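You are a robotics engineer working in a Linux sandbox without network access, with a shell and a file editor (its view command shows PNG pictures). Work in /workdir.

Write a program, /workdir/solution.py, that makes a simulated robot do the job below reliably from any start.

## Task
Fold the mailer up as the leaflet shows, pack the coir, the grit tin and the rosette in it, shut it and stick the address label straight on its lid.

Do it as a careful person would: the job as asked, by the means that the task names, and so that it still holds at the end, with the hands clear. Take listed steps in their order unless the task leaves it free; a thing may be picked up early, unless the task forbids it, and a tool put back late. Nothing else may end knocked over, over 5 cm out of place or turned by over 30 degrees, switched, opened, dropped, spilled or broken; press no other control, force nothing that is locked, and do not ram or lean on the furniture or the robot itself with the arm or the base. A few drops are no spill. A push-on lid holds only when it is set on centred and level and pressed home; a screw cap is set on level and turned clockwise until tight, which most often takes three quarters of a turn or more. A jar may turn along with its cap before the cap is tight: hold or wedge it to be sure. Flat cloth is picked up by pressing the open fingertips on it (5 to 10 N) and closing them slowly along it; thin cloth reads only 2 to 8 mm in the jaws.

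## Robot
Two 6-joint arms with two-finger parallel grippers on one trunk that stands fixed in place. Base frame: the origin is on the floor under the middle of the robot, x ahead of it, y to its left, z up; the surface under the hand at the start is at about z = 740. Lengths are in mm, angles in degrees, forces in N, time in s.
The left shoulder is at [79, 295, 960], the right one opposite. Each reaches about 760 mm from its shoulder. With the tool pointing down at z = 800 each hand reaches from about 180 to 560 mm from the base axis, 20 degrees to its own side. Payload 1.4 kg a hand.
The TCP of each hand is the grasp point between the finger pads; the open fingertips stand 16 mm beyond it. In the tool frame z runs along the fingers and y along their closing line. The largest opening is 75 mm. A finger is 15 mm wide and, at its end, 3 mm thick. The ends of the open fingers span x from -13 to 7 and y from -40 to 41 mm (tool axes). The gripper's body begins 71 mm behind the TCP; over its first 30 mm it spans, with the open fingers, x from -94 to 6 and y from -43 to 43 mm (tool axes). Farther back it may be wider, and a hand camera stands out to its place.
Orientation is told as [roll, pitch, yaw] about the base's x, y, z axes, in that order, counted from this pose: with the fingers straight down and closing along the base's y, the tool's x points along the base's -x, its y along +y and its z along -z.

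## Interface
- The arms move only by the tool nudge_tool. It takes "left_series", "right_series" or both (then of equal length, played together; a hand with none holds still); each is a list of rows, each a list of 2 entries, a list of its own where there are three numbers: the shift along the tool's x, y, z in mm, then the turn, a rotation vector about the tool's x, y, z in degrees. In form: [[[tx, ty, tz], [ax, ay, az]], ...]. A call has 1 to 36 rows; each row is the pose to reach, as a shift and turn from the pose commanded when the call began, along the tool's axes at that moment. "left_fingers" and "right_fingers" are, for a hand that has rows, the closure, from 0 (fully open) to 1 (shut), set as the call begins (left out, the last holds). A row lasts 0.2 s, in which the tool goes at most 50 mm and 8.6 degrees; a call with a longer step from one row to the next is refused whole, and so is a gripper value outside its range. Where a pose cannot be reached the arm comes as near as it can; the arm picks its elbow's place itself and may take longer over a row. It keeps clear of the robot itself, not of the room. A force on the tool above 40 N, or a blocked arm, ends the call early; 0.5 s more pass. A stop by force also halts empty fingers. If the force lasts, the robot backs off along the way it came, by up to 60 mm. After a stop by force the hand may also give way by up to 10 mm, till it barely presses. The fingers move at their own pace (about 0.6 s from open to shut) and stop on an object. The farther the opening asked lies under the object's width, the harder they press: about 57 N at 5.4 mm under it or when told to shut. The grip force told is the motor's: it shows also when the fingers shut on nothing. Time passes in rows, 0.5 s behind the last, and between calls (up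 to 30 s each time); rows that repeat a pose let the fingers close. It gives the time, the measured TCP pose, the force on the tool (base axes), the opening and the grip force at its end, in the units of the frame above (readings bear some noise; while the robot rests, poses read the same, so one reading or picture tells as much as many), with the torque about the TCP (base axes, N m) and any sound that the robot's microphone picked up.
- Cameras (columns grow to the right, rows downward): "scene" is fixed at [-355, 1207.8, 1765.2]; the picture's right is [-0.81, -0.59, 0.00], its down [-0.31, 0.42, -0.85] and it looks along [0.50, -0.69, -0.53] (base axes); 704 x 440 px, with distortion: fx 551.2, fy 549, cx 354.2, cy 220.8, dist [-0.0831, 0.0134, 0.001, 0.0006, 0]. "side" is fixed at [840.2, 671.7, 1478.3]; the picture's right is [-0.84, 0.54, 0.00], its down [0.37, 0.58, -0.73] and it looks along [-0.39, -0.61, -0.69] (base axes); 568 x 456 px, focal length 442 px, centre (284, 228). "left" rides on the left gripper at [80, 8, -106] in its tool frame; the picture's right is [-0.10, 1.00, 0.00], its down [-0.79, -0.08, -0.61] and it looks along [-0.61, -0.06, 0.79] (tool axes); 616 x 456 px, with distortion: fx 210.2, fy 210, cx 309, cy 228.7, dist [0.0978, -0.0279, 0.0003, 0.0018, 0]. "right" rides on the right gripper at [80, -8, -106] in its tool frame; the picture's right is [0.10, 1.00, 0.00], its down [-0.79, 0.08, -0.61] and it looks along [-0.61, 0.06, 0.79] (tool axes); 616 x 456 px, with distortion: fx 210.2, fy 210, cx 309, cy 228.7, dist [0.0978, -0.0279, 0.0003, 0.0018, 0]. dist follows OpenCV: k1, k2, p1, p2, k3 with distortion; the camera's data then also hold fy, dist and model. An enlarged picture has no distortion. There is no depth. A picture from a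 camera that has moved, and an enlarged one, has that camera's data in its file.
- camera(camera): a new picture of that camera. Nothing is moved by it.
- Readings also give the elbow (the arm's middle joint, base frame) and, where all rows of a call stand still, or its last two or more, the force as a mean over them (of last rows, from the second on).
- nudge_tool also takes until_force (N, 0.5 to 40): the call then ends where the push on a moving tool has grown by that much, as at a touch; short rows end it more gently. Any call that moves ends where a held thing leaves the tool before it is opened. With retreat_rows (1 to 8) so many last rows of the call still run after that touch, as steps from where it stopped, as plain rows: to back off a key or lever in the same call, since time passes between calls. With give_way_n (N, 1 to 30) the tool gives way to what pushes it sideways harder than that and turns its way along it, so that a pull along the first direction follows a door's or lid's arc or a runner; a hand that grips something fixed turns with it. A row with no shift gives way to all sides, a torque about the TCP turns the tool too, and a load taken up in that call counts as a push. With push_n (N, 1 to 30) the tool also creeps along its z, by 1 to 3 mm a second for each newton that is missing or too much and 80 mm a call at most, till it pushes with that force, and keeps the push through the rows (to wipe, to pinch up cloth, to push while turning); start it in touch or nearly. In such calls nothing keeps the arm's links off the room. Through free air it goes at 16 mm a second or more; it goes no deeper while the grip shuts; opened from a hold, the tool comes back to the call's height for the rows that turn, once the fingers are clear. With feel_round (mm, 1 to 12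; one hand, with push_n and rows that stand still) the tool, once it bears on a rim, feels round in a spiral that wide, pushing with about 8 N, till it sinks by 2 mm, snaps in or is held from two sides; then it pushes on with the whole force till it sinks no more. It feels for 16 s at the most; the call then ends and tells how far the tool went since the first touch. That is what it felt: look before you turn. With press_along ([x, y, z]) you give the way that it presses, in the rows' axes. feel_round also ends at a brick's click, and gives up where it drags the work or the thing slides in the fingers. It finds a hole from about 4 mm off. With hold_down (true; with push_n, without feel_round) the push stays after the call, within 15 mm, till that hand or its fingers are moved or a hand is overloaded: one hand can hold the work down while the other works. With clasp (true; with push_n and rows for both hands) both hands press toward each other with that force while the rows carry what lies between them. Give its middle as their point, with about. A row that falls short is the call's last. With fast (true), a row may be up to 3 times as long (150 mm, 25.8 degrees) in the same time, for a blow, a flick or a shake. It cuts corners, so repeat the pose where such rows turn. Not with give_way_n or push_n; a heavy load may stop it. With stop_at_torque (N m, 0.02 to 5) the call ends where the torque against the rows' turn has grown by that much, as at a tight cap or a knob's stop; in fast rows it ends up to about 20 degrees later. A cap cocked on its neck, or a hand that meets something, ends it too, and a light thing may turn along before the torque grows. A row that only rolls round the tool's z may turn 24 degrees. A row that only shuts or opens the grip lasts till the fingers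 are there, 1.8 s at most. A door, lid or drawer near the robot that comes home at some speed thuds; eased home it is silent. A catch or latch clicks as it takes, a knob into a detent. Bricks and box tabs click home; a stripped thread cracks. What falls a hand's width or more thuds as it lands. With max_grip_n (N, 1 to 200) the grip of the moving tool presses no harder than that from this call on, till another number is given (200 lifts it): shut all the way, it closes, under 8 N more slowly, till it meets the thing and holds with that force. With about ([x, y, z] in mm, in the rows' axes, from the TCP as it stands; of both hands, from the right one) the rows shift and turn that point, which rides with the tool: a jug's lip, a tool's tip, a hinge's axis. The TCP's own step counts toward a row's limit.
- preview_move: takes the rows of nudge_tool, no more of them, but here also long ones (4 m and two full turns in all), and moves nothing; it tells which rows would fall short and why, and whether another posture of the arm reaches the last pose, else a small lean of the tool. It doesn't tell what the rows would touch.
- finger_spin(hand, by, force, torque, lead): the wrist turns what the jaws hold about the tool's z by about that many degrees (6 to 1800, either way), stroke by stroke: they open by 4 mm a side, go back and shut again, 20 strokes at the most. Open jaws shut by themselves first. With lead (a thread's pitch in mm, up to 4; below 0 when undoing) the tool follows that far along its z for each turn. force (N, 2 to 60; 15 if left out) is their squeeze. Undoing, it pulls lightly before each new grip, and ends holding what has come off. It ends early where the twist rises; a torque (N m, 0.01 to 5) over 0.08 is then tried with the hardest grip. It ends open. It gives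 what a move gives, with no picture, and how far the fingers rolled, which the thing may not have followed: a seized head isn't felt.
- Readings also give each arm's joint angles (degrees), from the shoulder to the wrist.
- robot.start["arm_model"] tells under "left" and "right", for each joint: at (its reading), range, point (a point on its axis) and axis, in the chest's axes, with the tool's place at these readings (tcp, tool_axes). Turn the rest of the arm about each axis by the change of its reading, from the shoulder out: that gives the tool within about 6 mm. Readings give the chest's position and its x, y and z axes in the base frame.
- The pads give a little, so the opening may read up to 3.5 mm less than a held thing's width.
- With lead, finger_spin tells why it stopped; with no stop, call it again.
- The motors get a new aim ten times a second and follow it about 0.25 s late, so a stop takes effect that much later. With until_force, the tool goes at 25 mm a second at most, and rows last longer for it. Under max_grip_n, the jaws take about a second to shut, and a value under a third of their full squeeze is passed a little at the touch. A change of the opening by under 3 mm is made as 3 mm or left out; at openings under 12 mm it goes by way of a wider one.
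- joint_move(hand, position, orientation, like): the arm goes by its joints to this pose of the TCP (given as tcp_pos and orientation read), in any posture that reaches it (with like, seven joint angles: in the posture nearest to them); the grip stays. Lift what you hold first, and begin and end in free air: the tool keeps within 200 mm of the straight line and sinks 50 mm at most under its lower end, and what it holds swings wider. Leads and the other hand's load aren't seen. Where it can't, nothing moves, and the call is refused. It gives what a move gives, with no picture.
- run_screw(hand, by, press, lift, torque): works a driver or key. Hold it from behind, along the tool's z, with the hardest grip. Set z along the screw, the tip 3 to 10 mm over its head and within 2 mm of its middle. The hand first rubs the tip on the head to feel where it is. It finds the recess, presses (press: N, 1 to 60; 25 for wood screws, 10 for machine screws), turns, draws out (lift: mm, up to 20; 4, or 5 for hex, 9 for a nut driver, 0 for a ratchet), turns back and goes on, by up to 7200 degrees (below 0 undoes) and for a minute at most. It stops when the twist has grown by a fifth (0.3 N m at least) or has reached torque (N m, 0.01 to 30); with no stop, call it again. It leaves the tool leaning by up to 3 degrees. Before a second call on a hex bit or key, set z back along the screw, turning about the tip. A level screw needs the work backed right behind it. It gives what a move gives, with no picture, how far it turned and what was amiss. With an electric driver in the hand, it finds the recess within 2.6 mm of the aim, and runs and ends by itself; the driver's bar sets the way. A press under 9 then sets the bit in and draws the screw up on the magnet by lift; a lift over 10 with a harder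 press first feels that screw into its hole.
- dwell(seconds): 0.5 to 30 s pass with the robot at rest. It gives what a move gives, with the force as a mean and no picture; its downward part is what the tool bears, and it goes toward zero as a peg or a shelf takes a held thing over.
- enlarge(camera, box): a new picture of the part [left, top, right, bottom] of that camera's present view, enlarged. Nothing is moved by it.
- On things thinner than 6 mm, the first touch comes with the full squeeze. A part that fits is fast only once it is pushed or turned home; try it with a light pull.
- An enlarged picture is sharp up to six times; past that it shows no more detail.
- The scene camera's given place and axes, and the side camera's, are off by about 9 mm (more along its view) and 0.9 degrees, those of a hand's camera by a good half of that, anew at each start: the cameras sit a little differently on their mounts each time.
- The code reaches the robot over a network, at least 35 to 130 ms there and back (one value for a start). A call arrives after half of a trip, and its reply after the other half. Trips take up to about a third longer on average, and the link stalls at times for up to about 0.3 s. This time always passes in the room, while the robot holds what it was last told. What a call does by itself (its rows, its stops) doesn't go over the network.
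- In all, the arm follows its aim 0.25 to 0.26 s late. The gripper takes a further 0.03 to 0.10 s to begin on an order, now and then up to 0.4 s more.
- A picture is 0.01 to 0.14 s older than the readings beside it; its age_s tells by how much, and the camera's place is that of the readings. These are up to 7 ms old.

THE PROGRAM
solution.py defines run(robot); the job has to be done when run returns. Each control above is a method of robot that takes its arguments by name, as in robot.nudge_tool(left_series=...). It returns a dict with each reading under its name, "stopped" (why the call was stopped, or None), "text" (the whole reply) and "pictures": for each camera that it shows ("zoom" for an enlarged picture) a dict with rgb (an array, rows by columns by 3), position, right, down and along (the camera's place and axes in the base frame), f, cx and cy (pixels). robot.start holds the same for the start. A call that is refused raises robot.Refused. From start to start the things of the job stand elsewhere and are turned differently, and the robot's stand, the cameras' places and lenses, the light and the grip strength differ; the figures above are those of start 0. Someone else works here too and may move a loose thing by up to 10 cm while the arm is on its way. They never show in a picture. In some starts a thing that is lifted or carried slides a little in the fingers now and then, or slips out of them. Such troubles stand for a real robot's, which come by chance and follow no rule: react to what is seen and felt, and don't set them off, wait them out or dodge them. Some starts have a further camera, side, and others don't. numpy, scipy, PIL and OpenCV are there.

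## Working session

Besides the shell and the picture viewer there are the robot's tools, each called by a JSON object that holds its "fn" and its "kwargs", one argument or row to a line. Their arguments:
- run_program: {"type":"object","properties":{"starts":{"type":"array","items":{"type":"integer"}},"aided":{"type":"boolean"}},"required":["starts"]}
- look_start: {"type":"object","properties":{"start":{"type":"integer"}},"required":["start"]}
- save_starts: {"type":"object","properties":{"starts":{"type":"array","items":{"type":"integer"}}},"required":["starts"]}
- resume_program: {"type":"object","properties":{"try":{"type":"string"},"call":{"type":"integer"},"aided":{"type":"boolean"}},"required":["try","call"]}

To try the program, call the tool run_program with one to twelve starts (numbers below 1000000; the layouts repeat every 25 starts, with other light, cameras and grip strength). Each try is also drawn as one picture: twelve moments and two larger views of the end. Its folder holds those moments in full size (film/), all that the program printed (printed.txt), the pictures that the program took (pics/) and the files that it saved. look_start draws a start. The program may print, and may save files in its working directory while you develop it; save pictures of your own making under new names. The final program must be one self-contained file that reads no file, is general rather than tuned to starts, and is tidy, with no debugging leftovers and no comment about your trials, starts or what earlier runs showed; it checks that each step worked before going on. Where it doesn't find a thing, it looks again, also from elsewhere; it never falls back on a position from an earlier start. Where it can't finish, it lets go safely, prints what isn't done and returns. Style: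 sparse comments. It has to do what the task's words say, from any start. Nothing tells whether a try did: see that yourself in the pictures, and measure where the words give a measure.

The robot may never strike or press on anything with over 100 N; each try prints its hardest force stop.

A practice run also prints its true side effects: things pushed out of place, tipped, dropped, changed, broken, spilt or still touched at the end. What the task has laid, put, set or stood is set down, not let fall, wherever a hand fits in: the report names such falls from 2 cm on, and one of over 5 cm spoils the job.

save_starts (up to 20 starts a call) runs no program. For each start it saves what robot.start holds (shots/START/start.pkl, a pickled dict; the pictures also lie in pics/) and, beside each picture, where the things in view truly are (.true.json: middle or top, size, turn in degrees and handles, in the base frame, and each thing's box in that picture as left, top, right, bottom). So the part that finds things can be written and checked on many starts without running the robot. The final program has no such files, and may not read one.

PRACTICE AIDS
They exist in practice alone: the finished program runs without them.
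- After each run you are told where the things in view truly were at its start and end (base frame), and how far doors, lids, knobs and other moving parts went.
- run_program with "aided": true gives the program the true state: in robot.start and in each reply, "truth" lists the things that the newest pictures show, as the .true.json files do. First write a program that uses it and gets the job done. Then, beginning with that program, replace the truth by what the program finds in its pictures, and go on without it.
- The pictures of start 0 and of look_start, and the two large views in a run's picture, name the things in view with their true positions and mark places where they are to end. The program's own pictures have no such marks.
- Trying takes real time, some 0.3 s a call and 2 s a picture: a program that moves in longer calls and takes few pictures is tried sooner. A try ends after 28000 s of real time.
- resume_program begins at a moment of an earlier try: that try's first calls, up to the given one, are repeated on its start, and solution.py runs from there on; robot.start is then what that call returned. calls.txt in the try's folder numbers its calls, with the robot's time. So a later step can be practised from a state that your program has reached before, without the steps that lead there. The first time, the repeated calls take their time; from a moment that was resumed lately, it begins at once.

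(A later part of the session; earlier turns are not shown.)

```bash
cd /workdir && cat -n job.py | sed -n 330,700p
```

```text
   330	    "A hand that closes across side and leans toward it, with its pads about place."
   331	    T=axes(-UP*cd(tilt)-side*sd(tilt),side)
   332	    return place-T@vec(3,0,16)-side*12*sd(tilt)/cd(tilt),T
   333	def best_grasp(B,name,F):
   334	    "The heading, lean and width with which a thing is best taken."
   335	    widths,_,_,least=GOODS[name]; turns=[(F.yaw+90*k,widths[k%2]) for k in range(4)] if name=='coir' else [(turn,widths[0]) for turn in range(0,360,15)]
   336	    def worth(g):
   337	        poses=[grasp(F.o+UP*z,g[0],g[1]) for z in (10,80)]; reach=B.margin(L,*poses)
   338	        lid=min(norm(np.maximum(abs((HAND@T.T+p-B.place.o)@B.place.R-(85,0,150))-(25,154,70),0),1).min() for p,T in poses)
   339	        return min(reach,8)+reach/50+g[0][1]/4-(g[1]-least)/3-(g[2]-widths[0])/2+min(lid,25)/6
   340	    return max(((rv(UP*turn)[:,0],least+more,width) for turn,width in turns for more in range(0,25,6)),key=worth)
   341	def fetch(B,name):
   342	    "Takes one of the goods off the board; gives the hand's lean and how high it holds the thing."
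   343	    side,tilt,width=best_grasp(B,name,B.seen[name]); opening=min(75,width+24)
   344	    F=close_in(B,L,name,lambda F:grasp(F.o+UP*80,*best_grasp(B,name,F)[:2]),opening)
   345	    side,tilt,width=min((best_grasp(B,name,F),(side,tilt,width)),key=lambda g:(name!='coir')*-g[0]@B.cmd[L][1][:,0]); G=lambda z: grasp(F.o+UP*z,side,tilt)
   346	    B.go({L:G(45)},{L:min(75,width+24)},rest=1); B.settle(L); B.go({L:G(16)},step=12,rest=1); B.settle(L,tries=1); B.feel(L,4); foot=B.tip(L)[2]-TABLE
   347	    need(foot<20,'a finger landed on the '+name)
   348	    B.go({L:G(foot+4)},rest=1); B.jaws(L,0,6,max_grip_n=12); need(abs(B.width(L)-width)<8,'the '+name+' was missed')
   349	    need(B.go({L:[G(foot+20),G(75)]},step=15),'the '+name+' slipped')
   350	    return tilt,foot+4-(FOOT[name] if foot>6 else 0)
   351	def aside(B):
   352	    "Takes the left hand to where its ways to the goods and to the box are both clear of the lid."
   353	    B.travel({L:grasp(B.place.o+B.place.R@(-20,270,110),B.place.R[:,1],14)},step=25)
   354	def put(B,name,tilt,grip):
   355	    _,land,b,least=GOODS[name]; askew=max(0,tilt-least-6); tilt-=askew; low=3+grip+20*sd(askew); P=lambda M,b,z: grasp(M.o+M.R@(0,b,z),M.R[:,1],tilt)
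   356	    aside(B); M=approach(B,L,lambda M:P(M,land,105)); B.settle(L)
   357	    for dodge in (0,-6,6,-12):
   358	        need(B.width(L)>30,'the '+name+' slipped'); B.go({L:[P(M,land+dodge,30),P(M,land+dodge,low+2)]},step=12,rest=1); high=B.tip(L)[2]-TABLE-low
   359	        if high<8: break
   360	        B.go({L:P(M,land+dodge,low+high+22)},rest=1)
   361	    need(high<20,'the '+name+' did not go in'); B.go({L:P(M,b+dodge,low)},step=12,rest=1)
   362	    B.jaws(L,min(75,B.width(L)+8),max_grip_n=200); B.go({L:[P(M,b+dodge+10*sd(tilt),25),P(M,b+30*sd(tilt),115)]},step=20)
   363	def unpacked(B):
   364	    "The goods whose colour is not seen at their place in the box."
   365	    M=approach(B,L,lambda M:M(L,(-15,20,135),lean(-15,5)),0); cam=B.shot(L).view(B.err)
   366	    for name in GOODS: B.judge_thing(name,spy(cam,name,3,M,90),cam)  #D
   367	    def there(name,blob):
   368	        X=((cam.on(blob,TABLE+24)-M.o)@M.R)[:,:2]; a,b=X.mean(0)
   369	        return abs(a)<55 and abs(b-GOODS[name][2])<35 and 400<cv2.contourArea(cv2.convexHull(X.astype(np.float32)))<6000
   370	    return [name for name in GOODS if not any(there(name,blob) for blob in blobs(cam,name))]
   371	def astray(B,name):
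   372	    "Whether a thing that is not seen at its place in the box has still to be packed."
   373	    try: scout(B,L,name)
   374	    except Failed: return name not in B.packed
   375	    return (abs(B.place.local(L,B.seen[name].o)[:2])>(64,100)).any()
   376	def pack(B):
   377	    left=list(GOODS)
   378	    for _ in range(5):
   379	        try:
   380	            # A hand that has to lean far needs the board cleared first.
   381	            for name in sorted(left,key=lambda name:best_grasp(B,name,B.seen[name])[1]>33):
   382	                aside(B); put(B,name,*fetch(B,name)); B.packed.add(name)
   383	        except Failed as trouble:
   384	            print(trouble)  #D
   385	            B.jaws(L,min(75,B.width(L)+12),max_grip_n=200); B.go({L:lifted(B.cmd[L],max(0,860-B.cmd[L][0][2]))}); aside(B)
   386	        left=[name for name in unpacked(B) if astray(B,name)]
   387	        if not left: return
   388	    raise Failed('not packed: '+', '.join(left))
   389	def lid_angle(B): return B.box.A['back']+B.box.A['lid']-90
   390	def on_lid(lid,u,v=0):
   391	    "A point u along the lid from its hinge and v off its inner face; lid is counted from upright."
   392	    return vec(64-u*sd(lid)-v*cd(lid),0,70+u*cd(lid)-v*sd(lid))
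   393	def hold_front(B,h,b,out):
   394	    P=lambda M,z,a=-63: M(h,(a,b,z),lean(0,out),0)
   395	    M=approach(B,h,lambda M:P(M,120,-80),30); B.go({h:[P(M,85),P(M,45)]},rest=1); B.settle(h); B.jaws(h,0)
   396	    need(B.width(h)>1,'the front wall was missed')
   397	def leave_front(B,h):
   398	    B.jaws(h,30); B.sync(h); B.shift({h:[B.place.axes(h)@(-z/8,z/3,z) for z in (10,30,50,80,110)]}); B.travel({h:lookout(B.place,h)})
   399	def turn_wing(B,h):
   400	    "Pinches a wing and turns it forward."
   401	    M=B.place; lid=lid_angle(B); wing=max(B.box.A[h+' wing'],-lid/2); P=lambda lid,wing: wing_pose(M,h,90,90+lid,wing,38,72)
   402	    B.travel({h:drawn(P(lid,wing),60)},{h:44}); B.go({h:P(lid,wing)},rest=1); B.jaws(h,0)
   403	    if B.width(h)>1: B.go({h:[P(lid+(8-lid)*k,wing+(104-wing)*k) for k in (.25,.5,.75,1)]+[P(4,80),P(0,56)]},step=12,rest=1)
   404	    B.jaws(h,30); B.leave(h,drawn(B.cmd[h],55))
   405	    B.expect(lid=lid/2+90-B.box.A['back'],**{h+'_wing':45}); review(B,h,0,shift=12,lid=8,**{h+'_wing':22})
   406	def squeeze_wing(B,h):
   407	    "The front finger pushes a wing inward, and the jaws press it onto the lid."
   408	    M=B.place; lid=lid_angle(B); run=on_lid(lid,1)-on_lid(lid,0)
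   409	    def P(b,ahead,width,force=0):
   410	        pose=M(h,on_lid(lid,64,ahead-width/2)+(0,b,0),run*sd(24)+(0,cd(24),0),-run)
   411	        return lead(h,pose,M.axes(h)@(0,-force,0),TIP)
   412	    B.travel({h:drawn(P(150,36,60),45)},{h:60}); B.go({h:P(150,36,60)},rest=1); B.settle(h); B.go({h:[P(75,34,60,2),P(54,26,60,2)]},step=10,rest=1)
   413	    for b,ahead,width in ((49,22,42),(48,19,29),(48,15,19)): B.insist({h:P(b,ahead,width,1)},{h:width},rest=2)
   414	    B.insist({h:P(56,28,46)},{h:46}); B.leave(h,[P(105,32,46),drawn(P(130,32,46),50)])
   415	    B.expect(**{h+'_wing':85}); review(B,h,0,shift=12,lid=8,**{h+'_wing':22})
   416	def fold_wing(B,h):
   417	    review(B,h,0,lid=8,**{h+'_wing':8})
   418	    for _ in range(5):
   419	        if B.box.A[h+' wing']<40: turn_wing(B,h)
   420	        elif B.box.A[h+' wing']<78: squeeze_wing(B,h)
   421	    need(B.box.A[h+' wing']>70,'the '+h+' wing does not stay in')
   422	def bring(B,h,T):
   423	    "Tows the box to T while the other hand watches."
   424	    for _ in range(3):
   425	        if off(B.place,T)<12: return
   426	        tow(B,h,T); review(B,OTHER[h],shift=12)
   427	def fold_flaps(B):
   428	    "One hand holds the front wall and keeps the box where the other hand reaches the flaps."
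   429	    if lid_angle(B)>82: return
   430	    need(lid_angle(B)<35,'the lid is stuck half shut'); B.travel({L:lookout(B.place,L)})
   431	    if B.box.A['left wing']<70: hold_front(B,R,66,23); bring(B,R,Frame(378,5,5)); fold_wing(B,L); leave_front(B,R)
   432	    hold_front(B,L,56,45); bring(B,L,Frame(380,20,-5)); fold_wing(B,R)
   433	    for _ in range(4):
   434	        if B.box.A['tuck']<44 or lid_angle(B)>-1: fold_tuck(B,R)
   435	    bring(B,L,Frame(404,14,2)); leave_front(B,L); need(B.box.A['tuck']>30,'the tuck flap does not stay in')
   436	def way(angle): return vec(-sd(angle),0,cd(angle))
   437	def tuck_pose(M,h,lid,angle):
   438	    "The hand on the tuck flap, whose angle is counted from upright."
   439	    out=np.interp(angle,[20,70],[38,28])
   440	    return M(h,on_lid(lid,125)+30*way(angle)+(0,35,0),way(max(angle,3))*cd(out)+(0,sd(out),0),0)
   441	def fold_tuck(B,h):
   442	    M=review(B,h,56,lid=8,tuck=8); lid=lid_angle(B); now=lid+B.box.A['tuck']; P=lambda *v: tuck_pose(M,h,*v)
   443	    B.travel({h:drawn(P(lid,now),70)}); B.go({h:P(lid,now)},rest=1); B.jaws(h,0)
   444	    if B.width(h)>1: B.go({h:[P(-5,max(now,25)),P(-8,50),P(-12,76),P(-30,80),P(-10,62),P(-5,48)]},step=12,turn=5,rest=1)
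   445	    B.jaws(h,30); B.leave(h,drawn(B.cmd[h],70),rest=1); B.expect(lid=-10,tuck=50); review(B,h,shift=12,lid=8,tuck=22)
   446	def shut_pose(M,h,lid,tuck,width,tilt,force=0,gap=2):
   447	    "The near fingertip on the tuck flap."
   448	    pose=M(h,on_lid(lid,125)+45*way(lid+tuck)-gap*way(lid+tuck+90)+(0,10,0),lean(-tilt,8),0,pad=way(tilt+90)*width/2)
   449	    return lead(h,pose,M.R@way(lid+tuck+90)*force,TIP)
   450	def pinch_tuck(B,h):
   451	    "Tips the lid forward and pinches the tuck flap toward it; the lid is kept upright, or the box would slide."
   452	    M=review(B,h,lid=6,tuck=8); lid=lid_angle(B); tuck=B.box.A['tuck']; P=lambda *v: shut_pose(M,h,*v)
   453	    start=P(lid,tuck,75,28,0,18); B.travel({h:drawn(start,35)},{h:75}); B.go({h:start},rest=1); B.settle(h)
   454	    B.go({h:[P(lid+4,tuck,75,26),P(max(17,lid+6),tuck+10,75,20,1),P(max(15,lid),77,75,16,2)]},step=8,rest=1)
   455	    for v in [(7,89,66,11,2),(3,103,56,7,2),(5,119,44,3,1.5)]: B.insist({h:P(*v)},{h:v[2]},step=8,rest=1)
   456	    B.expect(lid=100-B.box.A['back'],tuck=114)
   457	    need(glance(B,h,10,lid=6,tuck=12) and B.box.A['tuck']>97,'the tuck flap does not bend in'); M=B.place
   458	    for v in [(14,132,37,0,1),(22,140,34,0)]: B.insist({h:P(*v)},{h:v[2]},step=8,rest=1)
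   459	    B.expect(lid=114-B.box.A['back'],tuck=135)
   460	    need(glance(B,h,10,lid=6,tuck=12) and B.box.A['tuck']>112,'the tuck flap sprang out')
   461	def shut(B,h):
   462	    "One hand leads the pinched tuck flap in; the other presses the lid home."
   463	    o=OTHER[h]; pinch_tuck(B,h); M=B.place
   464	    for lid,tilt in ((34,12),(46,24),(56,33),(64,40),(72,47)): B.insist({h:shut_pose(M,h,lid,140,34,tilt)},step=8,rest=1)
   465	    B.expect(lid=160-B.box.A['back']); glance(B,h,10,lid=6,tuck=12); M=B.place
   466	    Q=lambda lid,gap: M(o,on_lid(lid,55,-gap)+(0,45,0),lean(-3,25),0)
   467	    B.travel({o:Q(72,70)},{o:0}); B.go({o:Q(72,2)},step=10,rest=1); B.insist({h:drawn(B.cmd[h],55)},step=8,rest=1)
   468	    B.go({o:[Q(lid,-3) for lid in (80,86,92)]},step=5,rest=1); B.hold(o,15)
   469	    B.go({h:lifted(carried(B.cmd[h],M,M.moved(0,SG[h]*60)),25)}); B.travel({h:lookout(M,h)}); B.unhold(o,70*UP)
   470	    B.expect(lid=85,tuck=90,left_wing=90,right_wing=90); review(B,o,shift=15,lid=14,tuck=8)
   471	def shut_box(B):
   472	    if lid_angle(B)<82: shut(B,L)
   473	    need(lid_angle(B)>82,'the lid does not stay shut'); B.expect(lid=180-B.box.A['back'],tuck=88)
   474	def label_pose(F,slew,tilt,z,back=0,a=0,roll=0):
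   475	    "The right hand on the outer front corner of the label, which is bent up by tilt; z is the height of the bend."
   476	    end=way(90-tilt); up=end*cd(slew)+(0,sd(slew),0); bend=vec(a-15.3,39,z)
   477	    pose=F(R,bend+end*16+up*back,up,np.cross(way(-tilt),up))
   478	    return turned(pose,F.o+F.axes(R)@(bend*(1,.45,1)),-roll*F.R[:,0])
   479	PEEL=[(26,71,28),(22,71),(22,90,0,0,8),(24,150)]
   480	def slews(B,F):
   481	    "The angles by which the hand may slew outward at the feeder, the best first."
   482	    def cost(slew):
   483	        poses=[label_pose(F,slew,*v) for v in PEEL]
   484	        return abs(slew)/8-min(10,B.margin(R,*poses))+max(0,10-B.off_wall(R,poses[0]))
   485	    return sorted(range(-40,46,5),key=cost)
   486	def stick_pose(M,slew,z,back=0):
   487	    "The label's corner z over the lid. A hand that slews far is rolled up, to keep its lower finger off the lid."
   488	    roll=np.interp(z,(0,30),(.4*max(0,slew-15),-8))
   489	    return label_pose(M,slew,24,70+z-22*sd(max(0,roll)),back,61.3-np.sqrt(61.3**2-min(z,30)**2),roll)
   490	def press_pose(M,a,b,z): return M(L,(a,b,70+z),lean(5,20),0)
   491	def watch_pose(M): return M(L,(50,105,175),lean(0,15))
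   492	def feeder_view(F): return F(R,(-35,0,165),lean(-10,0))
   493	def choose_slew(B):
   494	    "Looks at the label from close by, and picks the angle by which the hand slews outward to take it."
   495	    park(B,L,R); F=close_in(B,R,'label',feeder_view,0); ranked=slews(B,F); B.things[0]=obstacles(B)[0]
   496	    B.slew=next((v for v in ranked if all(B.reaches(R,label_pose(F,v,*pose)) for pose in PEEL)),ranked[0])
   497	    print(B.slew,ranked[:4],'wall',B.wall,F.o,F.yaw)  #D
   498	def label_spot(B):
   499	    holds=lambda M:[stick_pose(M.moved(turn=turn),B.slew,*v) for v in ((70,),(2,),(2,40)) for turn in (-8,0)]
   500	    return spot(B,410,lambda M:[(R,pose) for pose in holds(M)]+[(L,press_pose(M,32,-33,10)),(L,watch_pose(M))],52,slack=20)
   501	def turn_box(B):
   502	    "Turns the shut box so that the hand with the label can reach its lid."
   503	    choose_slew(B)
   504	    for _ in range(2):
   505	        if off(B.place,label_spot(B))<10: return
   506	        for _ in range(3):
   507	            T=label_spot(B)
   508	            print(T.o,T.yaw,T.cost)  #D
   509	            if off(B.place,T)<10: break
   510	            drag(B,T,0,75,70,14)
   511	        choose_slew(B)
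   512	def peel(B):
   513	    "Pinches a corner of the label that stands over the feeder, and peels it up from there."
   514	    F=B.seen['label']; P=lambda *v,**k: label_pose(F,B.slew,*v,**k)
   515	    B.travel({R:P(35,110,30)},{R:36}); B.travel({R:P(*PEEL[0])}); B.settle(R); B.go({R:P(22,71)},step=10,rest=1); B.settle(R)
   516	    B.go({R:P(22,75)},{R:14},rest=2); B.jaws(R,0,4); pinched=B.tip(R)[2]
   517	    for z,roll in ((79,2),(83,4),(86,6),(88,8),(90,10),(92,12)):
   518	        B.go({R:P(22,z,roll=roll)},step=10,rest=2)
   519	        if B.tip(R)[2]>pinched+7: break
   520	    for z in (96,104): B.go({R:P(22,z)},step=10,rest=2); need(B.force(R)[2]>-14,'the label does not come off')
   521	    B.go({R:P(*PEEL[3])},step=12,turn=2)
   522	def held_label(B,slew):
   523	    "How far the label has shifted and turned in the fingers, or None if it is not seen there."
   524	    (p,T),(p0,T0)=B.pose(R),label_pose(ROOM,slew,0,0); Q=T@T0.T
   525	    return slip(B.shot(L).view(B.err),p+Q@(ROOM.o+(-15.3,-39,0)-p0),Q)
   526	def dab(B,M,*spots):
   527	    for a,b in spots:
   528	        B.go({L:[press_pose(M,a,b,24),press_pose(M,a,b,9)]},rest=1); B.feel(L,12); B.shift({L:[UP*z for z in (5,15,30,30)]}); B.sync(L)
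   529	def stick(B):
   530	    "Lays the label's far end on the lid, pins it and draws the fingers off the near end."
   531	    slew=B.slew; M=review(B,L,0)
   532	    def offer(): B.travel({R:stick_pose(M,slew,80)},step=20); B.go({R:stick_pose(M,slew,62)},rest=1); B.settle(R)
   533	    offer(); B.travel({L:watch_pose(M)}); found=held_label(B,slew)
   534	    print('slip',found)  #D
   535	    if found is None:
   536	        F=B.seen['label']; B.travel({R:lifted(B.cmd[R],40),L:lookout(M,L)}); B.travel({R:lifted(feeder_view(F),20)},step=20)
   537	        need(spy(B.shot(R).view(B.err),'label',FOOT['label'],F) is None,'the label stayed on the feeder')
   538	        offer(); B.travel({L:watch_pose(M)}); found=np.zeros(3)
   539	    P=lambda *v: stick_pose(M.moved(*-found[:2]),slew-found[2],*v)
   540	    B.go({R:P(55)},rest=1); B.settle(R); B.go({R:[P(z) for z in (44,36,28,20,11,2)]},step=3,rest=2)
   541	    B.travel({L:press_pose(M,32,0,50)}); dab(B,M,(32,0),(32,-33)); B.go({L:[press_pose(M,8,-33,18),press_pose(M,8,-33,8)]},rest=1); B.hold(L,15)
   542	    B.jaws(R,12); B.hold(L,15); B.go({R:P(2,40)},step=5,rest=1); B.unhold(L,25*UP); B.go({R:P(65,50)}); B.travel({R:lookout(M,R)})
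   543	def press(B):
   544	    B.travel({L:press_pose(B.place,0,0,50)},{L:0}); M=B.place; dab(B,M,(0,0),(32,33),(0,33),(-30,33),(-30,-33),(-30,0))
   545	    B.go({L:press_pose(M,-30,0,60)}); M=review(B,L,lid=3); need(lid_angle(B)>82,'the lid has come open')
   546	    F=spy(B.shot(L).view(B.err),'label',70,M,60)
   547	    print('label',F and (M.local(L,F.o),F.yaw-M.yaw))  #D
   548	    need(F and abs((F.yaw-M.yaw+90)%180-90)<8,'the label is not seen straight on the lid')
   549	def prepare(B):
   550	    B.box=survey(B)
   551	    B.set_gauge(B.box)  #D
   552	    scout(B,L,*GOODS); scout(B,R,'label'); B.things=obstacles(B)
   553	def release(B):
   554	    "Lets go with both hands and takes them clear."
   555	    B.pressed.clear()
   556	    for h in SG:
   557	        if B.width(h)>1: B.jaws(h,min(75,B.width(h)+28),max_grip_n=200)
   558	        B.sync(h); back=drawn(B.cmd[h],45*cd(np.degrees(np.arcsin(-B.cmd[h][1][2,2]))))
   559	        B.go({h:[back,lifted(back,max(20,905-back[0][2]))]},step=15); B.sync(h)
   560	def take_stock(B):
   561	    "Looks at a mailer that has been let go of, whose loose parts have sprung back."
   562	    A=B.box.A; B.expect(B.place); loose=dict(back=15,lid=12,left_wing=15,right_wing=15,tuck=12)
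   563	    if A['front']>15 and max(A['left inner'],A['right inner'])<80: A['front']=45; loose.update(front=20,left_front_ear=15,right_front_ear=15)
   564	    if A['tuck']>70 and lid_angle(B)<82: A['lid']-=lid_angle(B)/3; A['tuck']=58; loose.update(lid=18,tuck=22)
   565	    for h in (OTHER[B.first],B.first): review(B,h,0,shift=18,**loose)
   566	STEPS={'finding the things':[prepare],
   567	 'raising the back wall':[take_wing,raise_back,crease_back],
   568	 'the front wall, the ears and the first side wall':[raise_front,first_ears,second_ears,first_side],
   569	 'the second side wall':[second_side],
   570	 'setting the box down':[to_packing],
   571	 'packing':[pack],
   572	 'shutting the box':[fold_flaps,shut_box],
   573	 'sticking the label on':[turn_box,peel,stick],
   574	 'pressing the label down':[press]}
   575	def run(robot):
   576	    B=Bot(robot); todo=list(STEPS); failures=0
   577	    while todo and failures<3:
   578	        try:
   579	            if failures and B.first: take_stock(B)
   580	            for stage in STEPS[todo[0]]: stage(B)
   581	            todo.pop(0); failures=0
   582	        except Exception as trouble:
   583	            print(todo[0]+':',trouble); failures+=1; release(B)
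   584	    if todo: print('not done:','; '.join(todo))
```

```bash
cd /workdir && cat -n eye.py
```

```text
     1	from bot import *
     2	VIEWS=[((-20,120,130),(-10,10),-90),((30,130,110),(-5,20),0),((-40,130,110),(-35,10),-45),((20,120,120),(-25,15),-160),((70,130,130),(-4,5),-60),((-50,130,120),(-5,38),-90)]
     3	def parked(h): return vec(300,SG[h]*300,930),DOWN
     4	def park(B,*hands,jaws=None):
     5	    B.go({h:lifted(B.cmd[h],max(0,890-B.cmd[h][0][2])) for h in hands},step=35)
     6	    B.travel({h:parked(h) for h in hands},jaws)
     7	def seen(found): return found[2]>40 and found[1]>.27*found[2]
     8	def fit_blank(cam,blank):
     9	    "The blank as a badly known camera sees it."
    10	    spread=about(blank,cam.o,8,3); best=fit(cam,blank,spread)
    11	    for u,v in [(1,0),(-1,0),(0,1),(0,-1),(1,1),(-1,-1),(1,-1),(-1,1)]:
    12	        if best[1]>max(30,.36*best[2]): break
    13	        best=max(best,fit(cam,moved(blank,spread[:,3:]@(cam.R@(u,v,0))*1.2),spread),key=lambda f:f[1])
    14	    return best
    15	def find_blank(B):
    16	    cams=[B.shot(h).view(B.err) for h in SG]+[Cam(B.call('camera',camera='scene')['pictures']['scene'])]
    17	    found=[(fit(cam,guess,about(guess,cam.o,8,2)),guess) for cam in cams for guess in blank_guesses(cam)]
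    18	    best,guess=max(found,key=lambda f:f[0][1])
    19	    print('blank',guess.o,best[1:])  #D
    20	    return guess if seen(best) else None
    21	def survey(B):
    22	    "Finds the flat blank and learns from pictures of it how far the arms' readings are off."
    23	    park(B,L,R,jaws={L:75,R:75}); tips=[t for h in SG for t in tip_sight(B.shot(h),B.width(h))]
    24	    for attempt in range(4):
    25	        blank=find_blank(B)
    26	        if blank is None:
    27	            B.travel({h:(vec(260+40*attempt,SG[h]*(150+30*attempt),980),DOWN) for h in SG}); continue
    28	        W=Frame(np.clip(blank.o[0],350,400),np.clip(blank.o[1],-30,50),0); sights=[]
    29	        for i in range(len(VIEWS)):
    30	            views={L:VIEWS[i],R:VIEWS[i-2]}
    31	            B.travel({h:W(h,tip,lean(*up),cam) for h,(tip,up,cam) in views.items()},{L:0,R:0})
    32	            for h in SG:
    33	                shot=B.shot(h); tips+=tip_sight(shot,0); found=fit_blank(shot.view(B.err),blank)
    34	                print(h,i,'%.0f/%d'%found[1:],end=' ')  #D
    35	                if seen(found): sights.append(sight(shot,found[0]))
    36	            if sights: blank=B.recalibrate(sights,tips,blank)
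    37	        good={h:sum(s.h==h and e<4 for (s,_,_),e in zip(sights,B.misfit)) for h in SG}
    38	        print(good,B.misfit)  #D
    39	        if min(good.values())>3 and sum(good.values())>=len(sights)-1: return blank
    40	        B.err={h:np.zeros(18) for h in SG}; B.sync(L,R); park(B,L,R)
    41	    raise Failed('the blank was not found')
    42	def lookout(M,h):
    43	    p,T=Frame(*M.o[:2],np.clip(M.yaw*SG[h],-8,16)*SG[h])(h,(-55,215,170),lean(-8,20))
    44	    return p+(max(0,14-off_trunk(p,T)),0,0),T
    45	def search(cam,box,tilt,loose):
    46	    "Tries places all around the one where the mailer was."
    47	    guesses=[moved(box,np.r_[x,y,0,0,0,turn,np.zeros(len(NAMES)-1)]) for x in range(-110,111,22) for y in range(-110,111,22) for turn in (-20,-10,0,10,20) if x*x+y*y<125**2]
    48	    rough=[fit(cam,guess,about(guess,guess.o,10,4)[:,[0,1,5]],(7,3.5)) for guess in guesses]
    49	    return max((follow(cam,f[0],5,tilt,**loose) for f in sorted(rough,key=lambda f:.2*f[2]-f[1])[:4]),key=lambda f:f[1])
    50	def look(B,h,shift=8,tilt=0,free=True,**loose):
    51	    "Brings the model of the mailer up to date from a hand's picture; a free hand may look from elsewhere."
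    52	    if not tilt: B.expect(B.place)
    53	    for attempt in range(3):
    54	        cam=B.shot(h).view(B.err); box,share,_=follow(cam,B.box,shift,tilt,**loose)
    55	        B.judge(h,cam,shift,tilt,loose,box,share)  #D
    56	        if share<.3: box,share,_=max((box,share,_),search(cam,B.box,tilt,loose),key=lambda f:f[1])
    57	        if share>=.27:
    58	            B.box=box
    59	            return B.place
    60	        if not free: break
    61	        B.go({h:lifted(B.cmd[h],max(0,900-B.cmd[h][0][2]))}); B.travel({h:lifted(lookout(B.place.moved(-25*attempt),h),25*attempt)})
    62	    raise Failed('the mailer is not to be seen as it should be')
    63	def glance(B,h,shift,**loose):
    64	    "A look from a hand that is at work; tells whether the mailer was seen about as expected."
    65	    cam=B.shot(h).view(B.err); box,share,_=follow(cam,B.box,shift,**loose)
    66	    B.judge(h,cam,shift,0,loose,box,share)  #D
    67	    if share>=.25: B.box=box
    68	    return share>=.25
    69	def approach(B,h,pose,jaws=None,**spread):
    70	    "Goes to a pose by the mailer and looks from there, till the mailer is seen to stay put."
    71	    for _ in range(4):
    72	        goal=pose(B.place); B.travel({h:goal},None if jaws is None else {h:jaws}); M=look(B,h,**spread)
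    73	        if norm(pose(M)[0]-B.cmd[h][0])<25: return M
    74	    raise Failed('the mailer does not stay put')
    75	def review(B,h,jaws=None,**spread): return approach(B,h,lambda M:lookout(M,h),jaws,**spread)
    76	ROOM=Frame(0,0,0)
    77	FOOT={'coir':9,'grit tin':9,'rosette':9,'label':75}
    78	def spy(cam,name,foot,near=None,within=135):
    79	    "The thing's place in this picture, or None."
    80	    found=[(misfit,v) for misfit,v in find(cam,name,TABLE+foot) if misfit<(4.5 if name=='rosette' else 2.4)]
    81	    if near is not None: found=[(misfit+norm(v[:2]-near.o[:2])/80,v) for misfit,v in found if norm(v[:2]-near.o[:2])<within]
    82	    return Frame(*min(found,key=lambda f:f[0])[1]) if found else None
    83	def scout(B,h,*names):
    84	    "Looks over a hand's side of the table, from one place after another, till the things are found."
    85	    missing=list(names)
    86	    for x,y,pitch in ((390,390,20),(280,390,-8),(440,300,10),(370,490,25),(330,380,0),(430,260,25),(270,270,-8),(460,420,30),(260,480,-8)):
    87	        B.travel({h:ROOM(h,(x,min(y,-B.wall-110) if h==R else y,195),lean(-pitch,0))},{h:0}); cam=B.shot(h).view(B.err)
    88	        if h==R and B.wall<-850: B.wall=table_end(cam)
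    89	        for name in list(missing):
    90	            place=spy(cam,name,FOOT[name],B.seen.get(name),300)
    91	            B.judge_thing(name,place,cam)  #D
    92	            if place: B.seen[name]=place; missing.remove(name)
    93	        if not missing: return
    94	    raise Failed('not found: '+', '.join(missing))
    95	def close_in(B,h,name,pose,jaws):
    96	    "Goes to a pose by a thing and looks from there, till the thing is seen to stay put."
    97	    for _ in range(5):
    98	        was=B.seen[name]; B.travel({h:pose(was)},{h:jaws}); cam=B.shot(h).view(B.err); place=spy(cam,name,FOOT[name],was)
    99	        B.judge_thing(name,place,cam)  #D
   100	        if place is None: B.go({h:lifted(B.cmd[h],max(0,900-B.cmd[h][0][2]))}); scout(B,h,name); continue
   101	        B.seen[name]=place
   102	        if norm(place.o-was.o)<25: return place
   103	    raise Failed('the '+name+' does not stay put')
   104	def obstacles(B):
   105	    "The feeder, the board and the goods as blocks: each one's place, half length, half width and height."
   106	    row=B.seen['rosette'].o-B.seen['coir'].o; board=Frame(*B.seen['grit tin'].o[:2],np.degrees(np.arctan2(row[1],row[0])))
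   107	    return [(B.seen['label'].moved(38),(60,59,77)),(board,(130,50,9)),(board,(110,32,42))]
```

```bash
cd /workdir && cat -n bot.py
```

```text
     1	from see import *
     2	import re
     3	JOINTS=[0,1,3,4,5,6]
     4	def lean(ahead=0,out=0):
     5	    "Direction from fingertip to wrist for a lean away from the robot and outward."
     6	    return unit([np.tan(np.radians(ahead)),np.tan(np.radians(out)),1])
     7	def slant(rise,around): return vec(cd(rise)*sd(around),cd(rise)*cd(around),sd(rise))
     8	def heading(c):
     9	    "The camera's side of the hand: 0 is outward, -90 is toward the robot."
    10	    return vec(sd(c),cd(c),0)
    11	class Frame:
    12	    "A place on the table. Each hand sees it mirrored: a runs away from the robot and b outward."
    13	    def __init__(s,x,y,yaw):
    14	        s.o=vec(x,y,TABLE); s.yaw=yaw; s.R=rv((0,0,yaw))
    15	    def axes(s,h): return s.R*(1,SG[h],1)
    16	    def __call__(s,h,tip,up=UP,cam=-90,at=TIP,pad=None):
    17	        A=s.axes(h); T=axes(-A@up,A@(heading(cam) if np.isscalar(cam) else vec(*cam))); p=s.o+A@vec(*tip)-T@at
    18	        if pad is not None: p=p-T[:,1]*np.sign(T[:,1]@A@vec(*pad))*norm(pad)
    19	        return p,T
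    20	    def local(s,h,X): return s.axes(h).T@(X-s.o)
    21	    def moved(s,a=0,b=0,turn=0): return Frame(*(s.o+s.R@(a,b,0))[:2],s.yaw+turn)
    22	def reading(r,h):
    23	    T=Rotation.from_euler('xyz',r[h+'_orientation'],degrees=True).as_matrix()@DOWN
    24	    return vec(*r[h+'_tcp_pos']),T,vec(*r[h+'_joint angles'])[JOINTS]
    25	class Shot:
    26	    "A hand's picture, with the camera's place in the tool's axes."
    27	    def __init__(s,h,picture,r):
    28	        s.h=h; s.cam=Cam(picture); p,T,s.q=reading(r,h); s.mount=T.T@(s.cam.o-p),T.T@s.cam.R
    29	    def place(s,err):
    30	        p,T=true_pose(s.h,s.q,err)
    31	        return p+T@(s.mount[0]+err[12:15]),T@rv(err[15:])@s.mount[1]
    32	    def view(s,err):
    33	        s.cam.o,s.cam.R=s.place(err[s.h])
    34	        return s.cam
    35	def calibrate(sights,tips,blank):
    36	    "Both arms' errors and the blank's place, from where each picture shows the blank and the fingertips."
    37	    def unpack(z): return {L:z[:18]*SPREAD,R:z[18:36]*SPREAD},Mailer(blank.o+(*z[36:38]*30,0),rv(UP*z[38]*5)@blank.R)
    38	    def misfit(z):
    39	        err,box=unpack(z); out=[]
    40	        for shot,o,Q in sights:
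    41	            o1,Q1=shot.place(err[shot.h]); d=np.r_[(box.o+box.R@(o+160*Q[:,2])-o1-160*Q1[:,2])/.9,np.degrees(cv2.Rodrigues(box.R@Q@Q1.T)[0][:,0])/.22]
    42	            out+=list(d/np.sqrt(1+norm(d)/4))
    43	        for shot,rays,points in tips:
    44	            e=err[shot.h]; d=(points-shot.mount[0]-e[12:15])@rv(e[15:])@shot.mount[1]; d=(d[:,:2]/d[:,2:]-rays).ravel()*300
    45	            out+=list(d/np.sqrt(1+norm(d)/4))
    46	        return np.r_[out,z]
    47	    best=least_squares(misfit,np.zeros(39),method='lm',ftol=1e-4)
    48	    return *unpack(best.x),norm(best.fun[:6*len(sights)].reshape(-1,6),1)
    49	def sight(shot,box):
    50	    return shot,box.R.T@(shot.cam.o-box.o),box.R.T@shot.cam.R
    51	def tip_sight(shot,width):
    52	    points=vec((6.2,-2-width/2,16),(6.2,2+width/2,16)) if width>10 else vec((5.9,0,16))
    53	    cam=shot.cam; found=fingertips(cam,cam.px((points-shot.mount[0])@shot.mount[1]@cam.R.T+cam.o))
    54	    return [] if found is None else [(shot,(cam.ray(found)@cam.R)[:,:2],points)]
    55	class Failed(Exception):
    56	    "A step did not work."
    57	def need(fine,trouble):
    58	    if not fine: raise Failed(trouble)
    59	def lifted(pose,z): return pose[0]+UP*z,pose[1]
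    60	def drawn(pose,back): return pose[0]-pose[1][:,2]*back,pose[1]
    61	def turned(pose,pivot,turn): return pivot+rv(turn)@(pose[0]-pivot),rv(turn)@pose[1]
    62	def carried(pose,M,T): return T.o+T.R@M.R.T@(pose[0]-M.o),T.R@M.R.T@pose[1]
    63	def block(*spans): return np.stack(np.meshgrid(*[np.linspace(a,b,int(b-a)//22+2) for a,b in spans]),-1).reshape(-1,3)
    64	# The hand's fingers, body, camera and wrist, in the tool's axes.
    65	HAND=np.concatenate([block((-26,7),(-8,8),(-10,16)),block((-55,7),(-22,22),(-52,-33)),block((-97,5),(-42,42),(-87,-58)),block((70,100),(-23,23),(-125,-95)),block((-110,-14),(-30,30),(-200,-140))])
    66	def off_trunk(p,T):
    67	    P=HAND@T.T+p
    68	    return np.maximum(P[:,0]-np.minimum(162,155-.18*(P[:,2]-900)),abs(P[:,1])-420).min()
    69	class Bot:
    70	    "The two arms, commanded and read in true poses."
    71	    def __init__(s,robot):
    72	        s.robot=robot; s.last=robot.start; s.err={h:np.zeros(18) for h in SG}; s.cmd={}; s.pressed={}; s.stop=None; s.misfit=[]; s.seen={}; s.clicks=0; s.first=None; s.packed=set(); s.wall=-900
    73	        s.sync(L,R)
    74	    def call(s,name,**kw):
    75	        r=getattr(s.robot,name)(**kw)
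    76	        if 'left_tcp_pos' in r: s.last=r
    77	        s.clicks+=sum(line.count('click') for line in r['text'].split('\n') if line.startswith('heard'))
    78	        return r
    79	    def pose(s,h):
    80	        p,T,q=reading(s.last,h); P,_,T0=fk(h,q); p1,T1=true_pose(h,q,s.err[h])
    81	        return p+p1-P[6],T1@T0.T@T
    82	    def tip(s,h,at=TIP):
    83	        p,T=s.pose(h)
    84	        return p+T@at
    85	    def force(s,h): return vec(*s.last.get(h+'_mean force',s.last[h+'_wrist_force']))
    86	    def width(s,h): return s.last[h+'_grip_width']
    87	    def margin(s,h,*poses):
    88	        "Roughly the degrees by which the poses keep off the joints' ends, the trunk and the wall."
    89	        read=[read_pose(h,pose,s.err[h],1) for pose in poses]
    90	        return min(min(ik(h,*pose)[1],off_trunk(*pose)/2+1,s.off_wall(h,pose)/2) for pose in read)
    91	    def off_wall(s,h,pose):
    92	        return fk(h,ik(h,*pose)[0])[0][:,1].min()-s.wall-40 if h==R and pose[0][1]<-150 else 99
    93	    def sync(s,*hands):
    94	        for h in hands: s.cmd[h]=s.pose(h)
    95	    def recalibrate(s,sights,tips,blank):
    96	        s.err,blank,s.misfit=calibrate(sights,tips,blank); s.sync(L,R)
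    97	        return blank
    98	    def level(s,h): s.cmd[h]=np.r_[s.cmd[h][0][:2],s.pose(h)[0][2]],s.cmd[h][1]
    99	    def send(s,rows,jaws=None,along=None,**options):
   100	        "Plays poses; tells whether all of them were played."
   101	        for i in range(0,len(next(iter(rows.values()))),36):
   102	            args=dict(options)
   103	            for h in rows:
   104	                p0,T0=read_pose(h,s.cmd[h],s.err[h]); poses=[read_pose(h,row,s.err[h]) for row in rows[h][i:i+36]]
   105	                args[h+'_series']=[[(T0.T@(p-p0)).round(3).tolist(),logR(T0.T@T).round(3).tolist()] for p,T in poses]
   106	                if jaws and h in jaws: args[h+'_fingers']=max(0,1-jaws[h]/75)
   107	                if along is not None: args['press_along']=(s.cmd[h][1].T@unit(along)).round(4).tolist()
   108	                s.cmd[h]=rows[h][i:i+36][-1]
   109	            r=s.call('nudge_tool',**args); s.stop=r['stopped'] or ('out of reach' if 'out of reach' in r['text'] else None)
   110	            if s.stop:
   111	                s.sync(*rows); s.row=i+int((re.findall(r'row (\d+)',r['text']) or [1])[0])
   112	                return False
   113	        return True
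   114	    def insist(s,ways,jaws=None,**options):
   115	        "A move that goes on when card gives way between the fingers."
   116	        for _ in range(3):
   117	            if s.go(ways,jaws,**options) or 'left the tool' not in s.stop: break
   118	    def go(s,ways,jaws=None,step=25,turn=6,rest=0,**options):
   119	        "Moves the hands together through their lists of poses, and passes over those that are out of reach."
   120	        ways={h:[s.cmd[h]]+(w if isinstance(w,list) else [w]) for h,w in ways.items()}; rows={h:[] for h in ways}; leg=[]
   121	        for k in range(1,max(map(len,ways.values()))):
   122	            legs={h:(w[min(k-1,len(w)-1)],w[min(k,len(w)-1)]) for h,w in ways.items()}
   123	            n=1+int(max(max(norm(b[0]-a[0])/step,norm(logR(a[1].T@b[1]))/turn) for a,b in legs.values())); leg+=[k]*n
   124	            for h,(a,b) in legs.items():
   125	                d=logR(a[1].T@b[1]); rows[h]+=[(a[0]+(b[0]-a[0])*i/n,a[1]@rv(d*i/n)) for i in range(1,n+1)]
   126	        if s.send({h:w+w[-1:]*rest for h,w in rows.items()},jaws,**options): return True
   127	        k=leg[min(s.row,len(leg))-1]
   128	        return s.stop=='out of reach' and k<leg[-1] and s.go({h:w[k+1:] or w[-1:] for h,w in ways.items()},jaws,step,turn,rest,**options)
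   129	    def leave(s,h,way,**options):
   130	        "A move that has to take a hand clear of the card."
   131	        s.go({h:way},**options); end=way[-1] if isinstance(way,list) else way
   132	        need(norm(s.pose(h)[0]-end[0])<40,'the '+h+' hand did not get clear')
   133	    def travel(s,goals,jaws=None,step=35):
   134	        "Nearly straight moves in free air on which the wrists turn as their joints do."
   135	        def between(h,k):
   136	            (p0,T0),(p1,T1)=s.cmd[h],goals[h]; P,_,T=fk(h,ik(h,p0,T0)[0]*(1-k)+ik(h,p1,T1)[0]*k); p=p0+(p1-p0)*k
   137	            return p if s.margin(h,(p,T))>3 else P[6],T
   138	        for _ in range(2):
   139	            if s.go({h:[between(h,k) for k in (.25,.5,.75)]+[goals[h]] for h in goals},jaws,step,8,1): return s.settle(*goals,tries=1,tol=7)
   140	            if s.stop!='out of reach' and 'left the tool' not in s.stop: break
   141	        need(all(norm(s.cmd[h][0]-p)<15 for h,(p,T) in goals.items()),'a hand did not get through: '+s.stop)
   142	    def reaches(s,h,pose):
   143	        p0,T0=read_pose(h,s.cmd[h],s.err[h]); q0,q1=ik(h,p0,T0)[0],ik(h,*read_pose(h,pose,s.err[h]))[0]
   144	        rows=[fk(h,q0+(q1-q0)*k) for k in (.25,.5,.75,1)]
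   145	        text=s.call('preview_move',**{h+'_series':[[(T0.T@(P[6]-p0)).tolist(),logR(T0.T@T).tolist()] for P,_,T in rows]})['text']
   146	        return 'row 4' not in text
   147	    def shift(s,ways,jaws=None,**options):
   148	        return s.send({h:[(s.cmd[h][0]+d,s.cmd[h][1]) for d in ds] for h,ds in ways.items()},jaws,**options)
   149	    def jaws(s,h,width,rows=2,**options): return s.shift({h:[0*UP]*rows},{h:width},**options)
   150	    def settle(s,*hands,tries=2,tol=1.2):
   151	        "Takes out what a hand in free air stands off its command."
   152	        goal=dict(s.cmd)
   153	        for _ in range(tries):
   154	            off={h:goal[h][0]-s.pose(h)[0] for h in hands}
   155	            if max(map(norm,off.values()))<tol: break
   156	            if not s.shift({h:[d*min(.8,12/(norm(d)+1e-9))]*2 for h,d in off.items()}): return
   157	        s.cmd.update(goal)
   158	    def turn(s,h,axis,angle,at,step=3,**options):
   159	        p,T=s.cmd[h]; n=int(abs(angle)/step)+1
   160	        return s.send({h:[turned((p,T),p+T@at,axis*angle*min(1,i/n)) for i in range(1,n+2)]},**options)
   161	    def feel(s,h,force=8):
   162	        "Lowers the hand till it stands on something."
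   163	        for rows in (5,3,3,3,3,3):
   164	            z=s.tip(h)[2]; s.shift({h:[0*UP]*rows},push_n=force,along=-UP)
   165	            if z-s.tip(h)[2]<1 or s.force(h)[2]>force+1: break
   166	        s.level(h)
   167	    def hold(s,h,force=22):
   168	        s.feel(h); s.pressed[h]=0*UP; more=force-8
   169	        for _ in range(3):
   170	            d=give(h,s.pose(h),-UP*more,TIP); n=int(norm(d)/8)+1; s.pressed[h]=s.pressed[h]+d
   171	            s.shift({h:[d*min(1,i/n) for i in range(1,n+2)]}); more=force+2-s.force(h)[2]
   172	            if more<5: break
   173	    def unhold(s,h,away=50*UP):
   174	        d=-s.pressed.pop(h,0*UP); s.shift({h:[d/2,d,d]+[d+away*i/3 for i in (1,2,3,3)]}); s.sync(h)
   175	    @property
   176	    def place(s): return Frame(*s.box.o[:2],np.degrees(np.arctan2(-s.box.R[0,1],s.box.R[1,1])))
   177	    def expect(s,place=None,**angles):
   178	        "Tells the model of the mailer what has been done to it."
   179	        if place: s.box=Mailer(place.o,place.R,s.box.A)
   180	        s.box.A.update({n.replace('_',' '):a for n,a in angles.items()})
   181	    def shot(s,h):
   182	        r=s.call('camera',camera=h)
   183	        return Shot(h,r['pictures'][h],s.last)
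   184	def give(h,pose,force,at):
   185	    "How far the command has to lead for a fingertip to push with this force."
   186	    P,A,T=fk(h,ik(h,*pose)[0]); J=np.cross(A,(P[6]+T@at-P[:6])/1000).T
   187	    return 1000*J@(J.T@force/STIFFNESS)
   188	def lead(h,pose,force,at=EDGE): return pose[0]+give(h,pose,force,at),pose[1]
```

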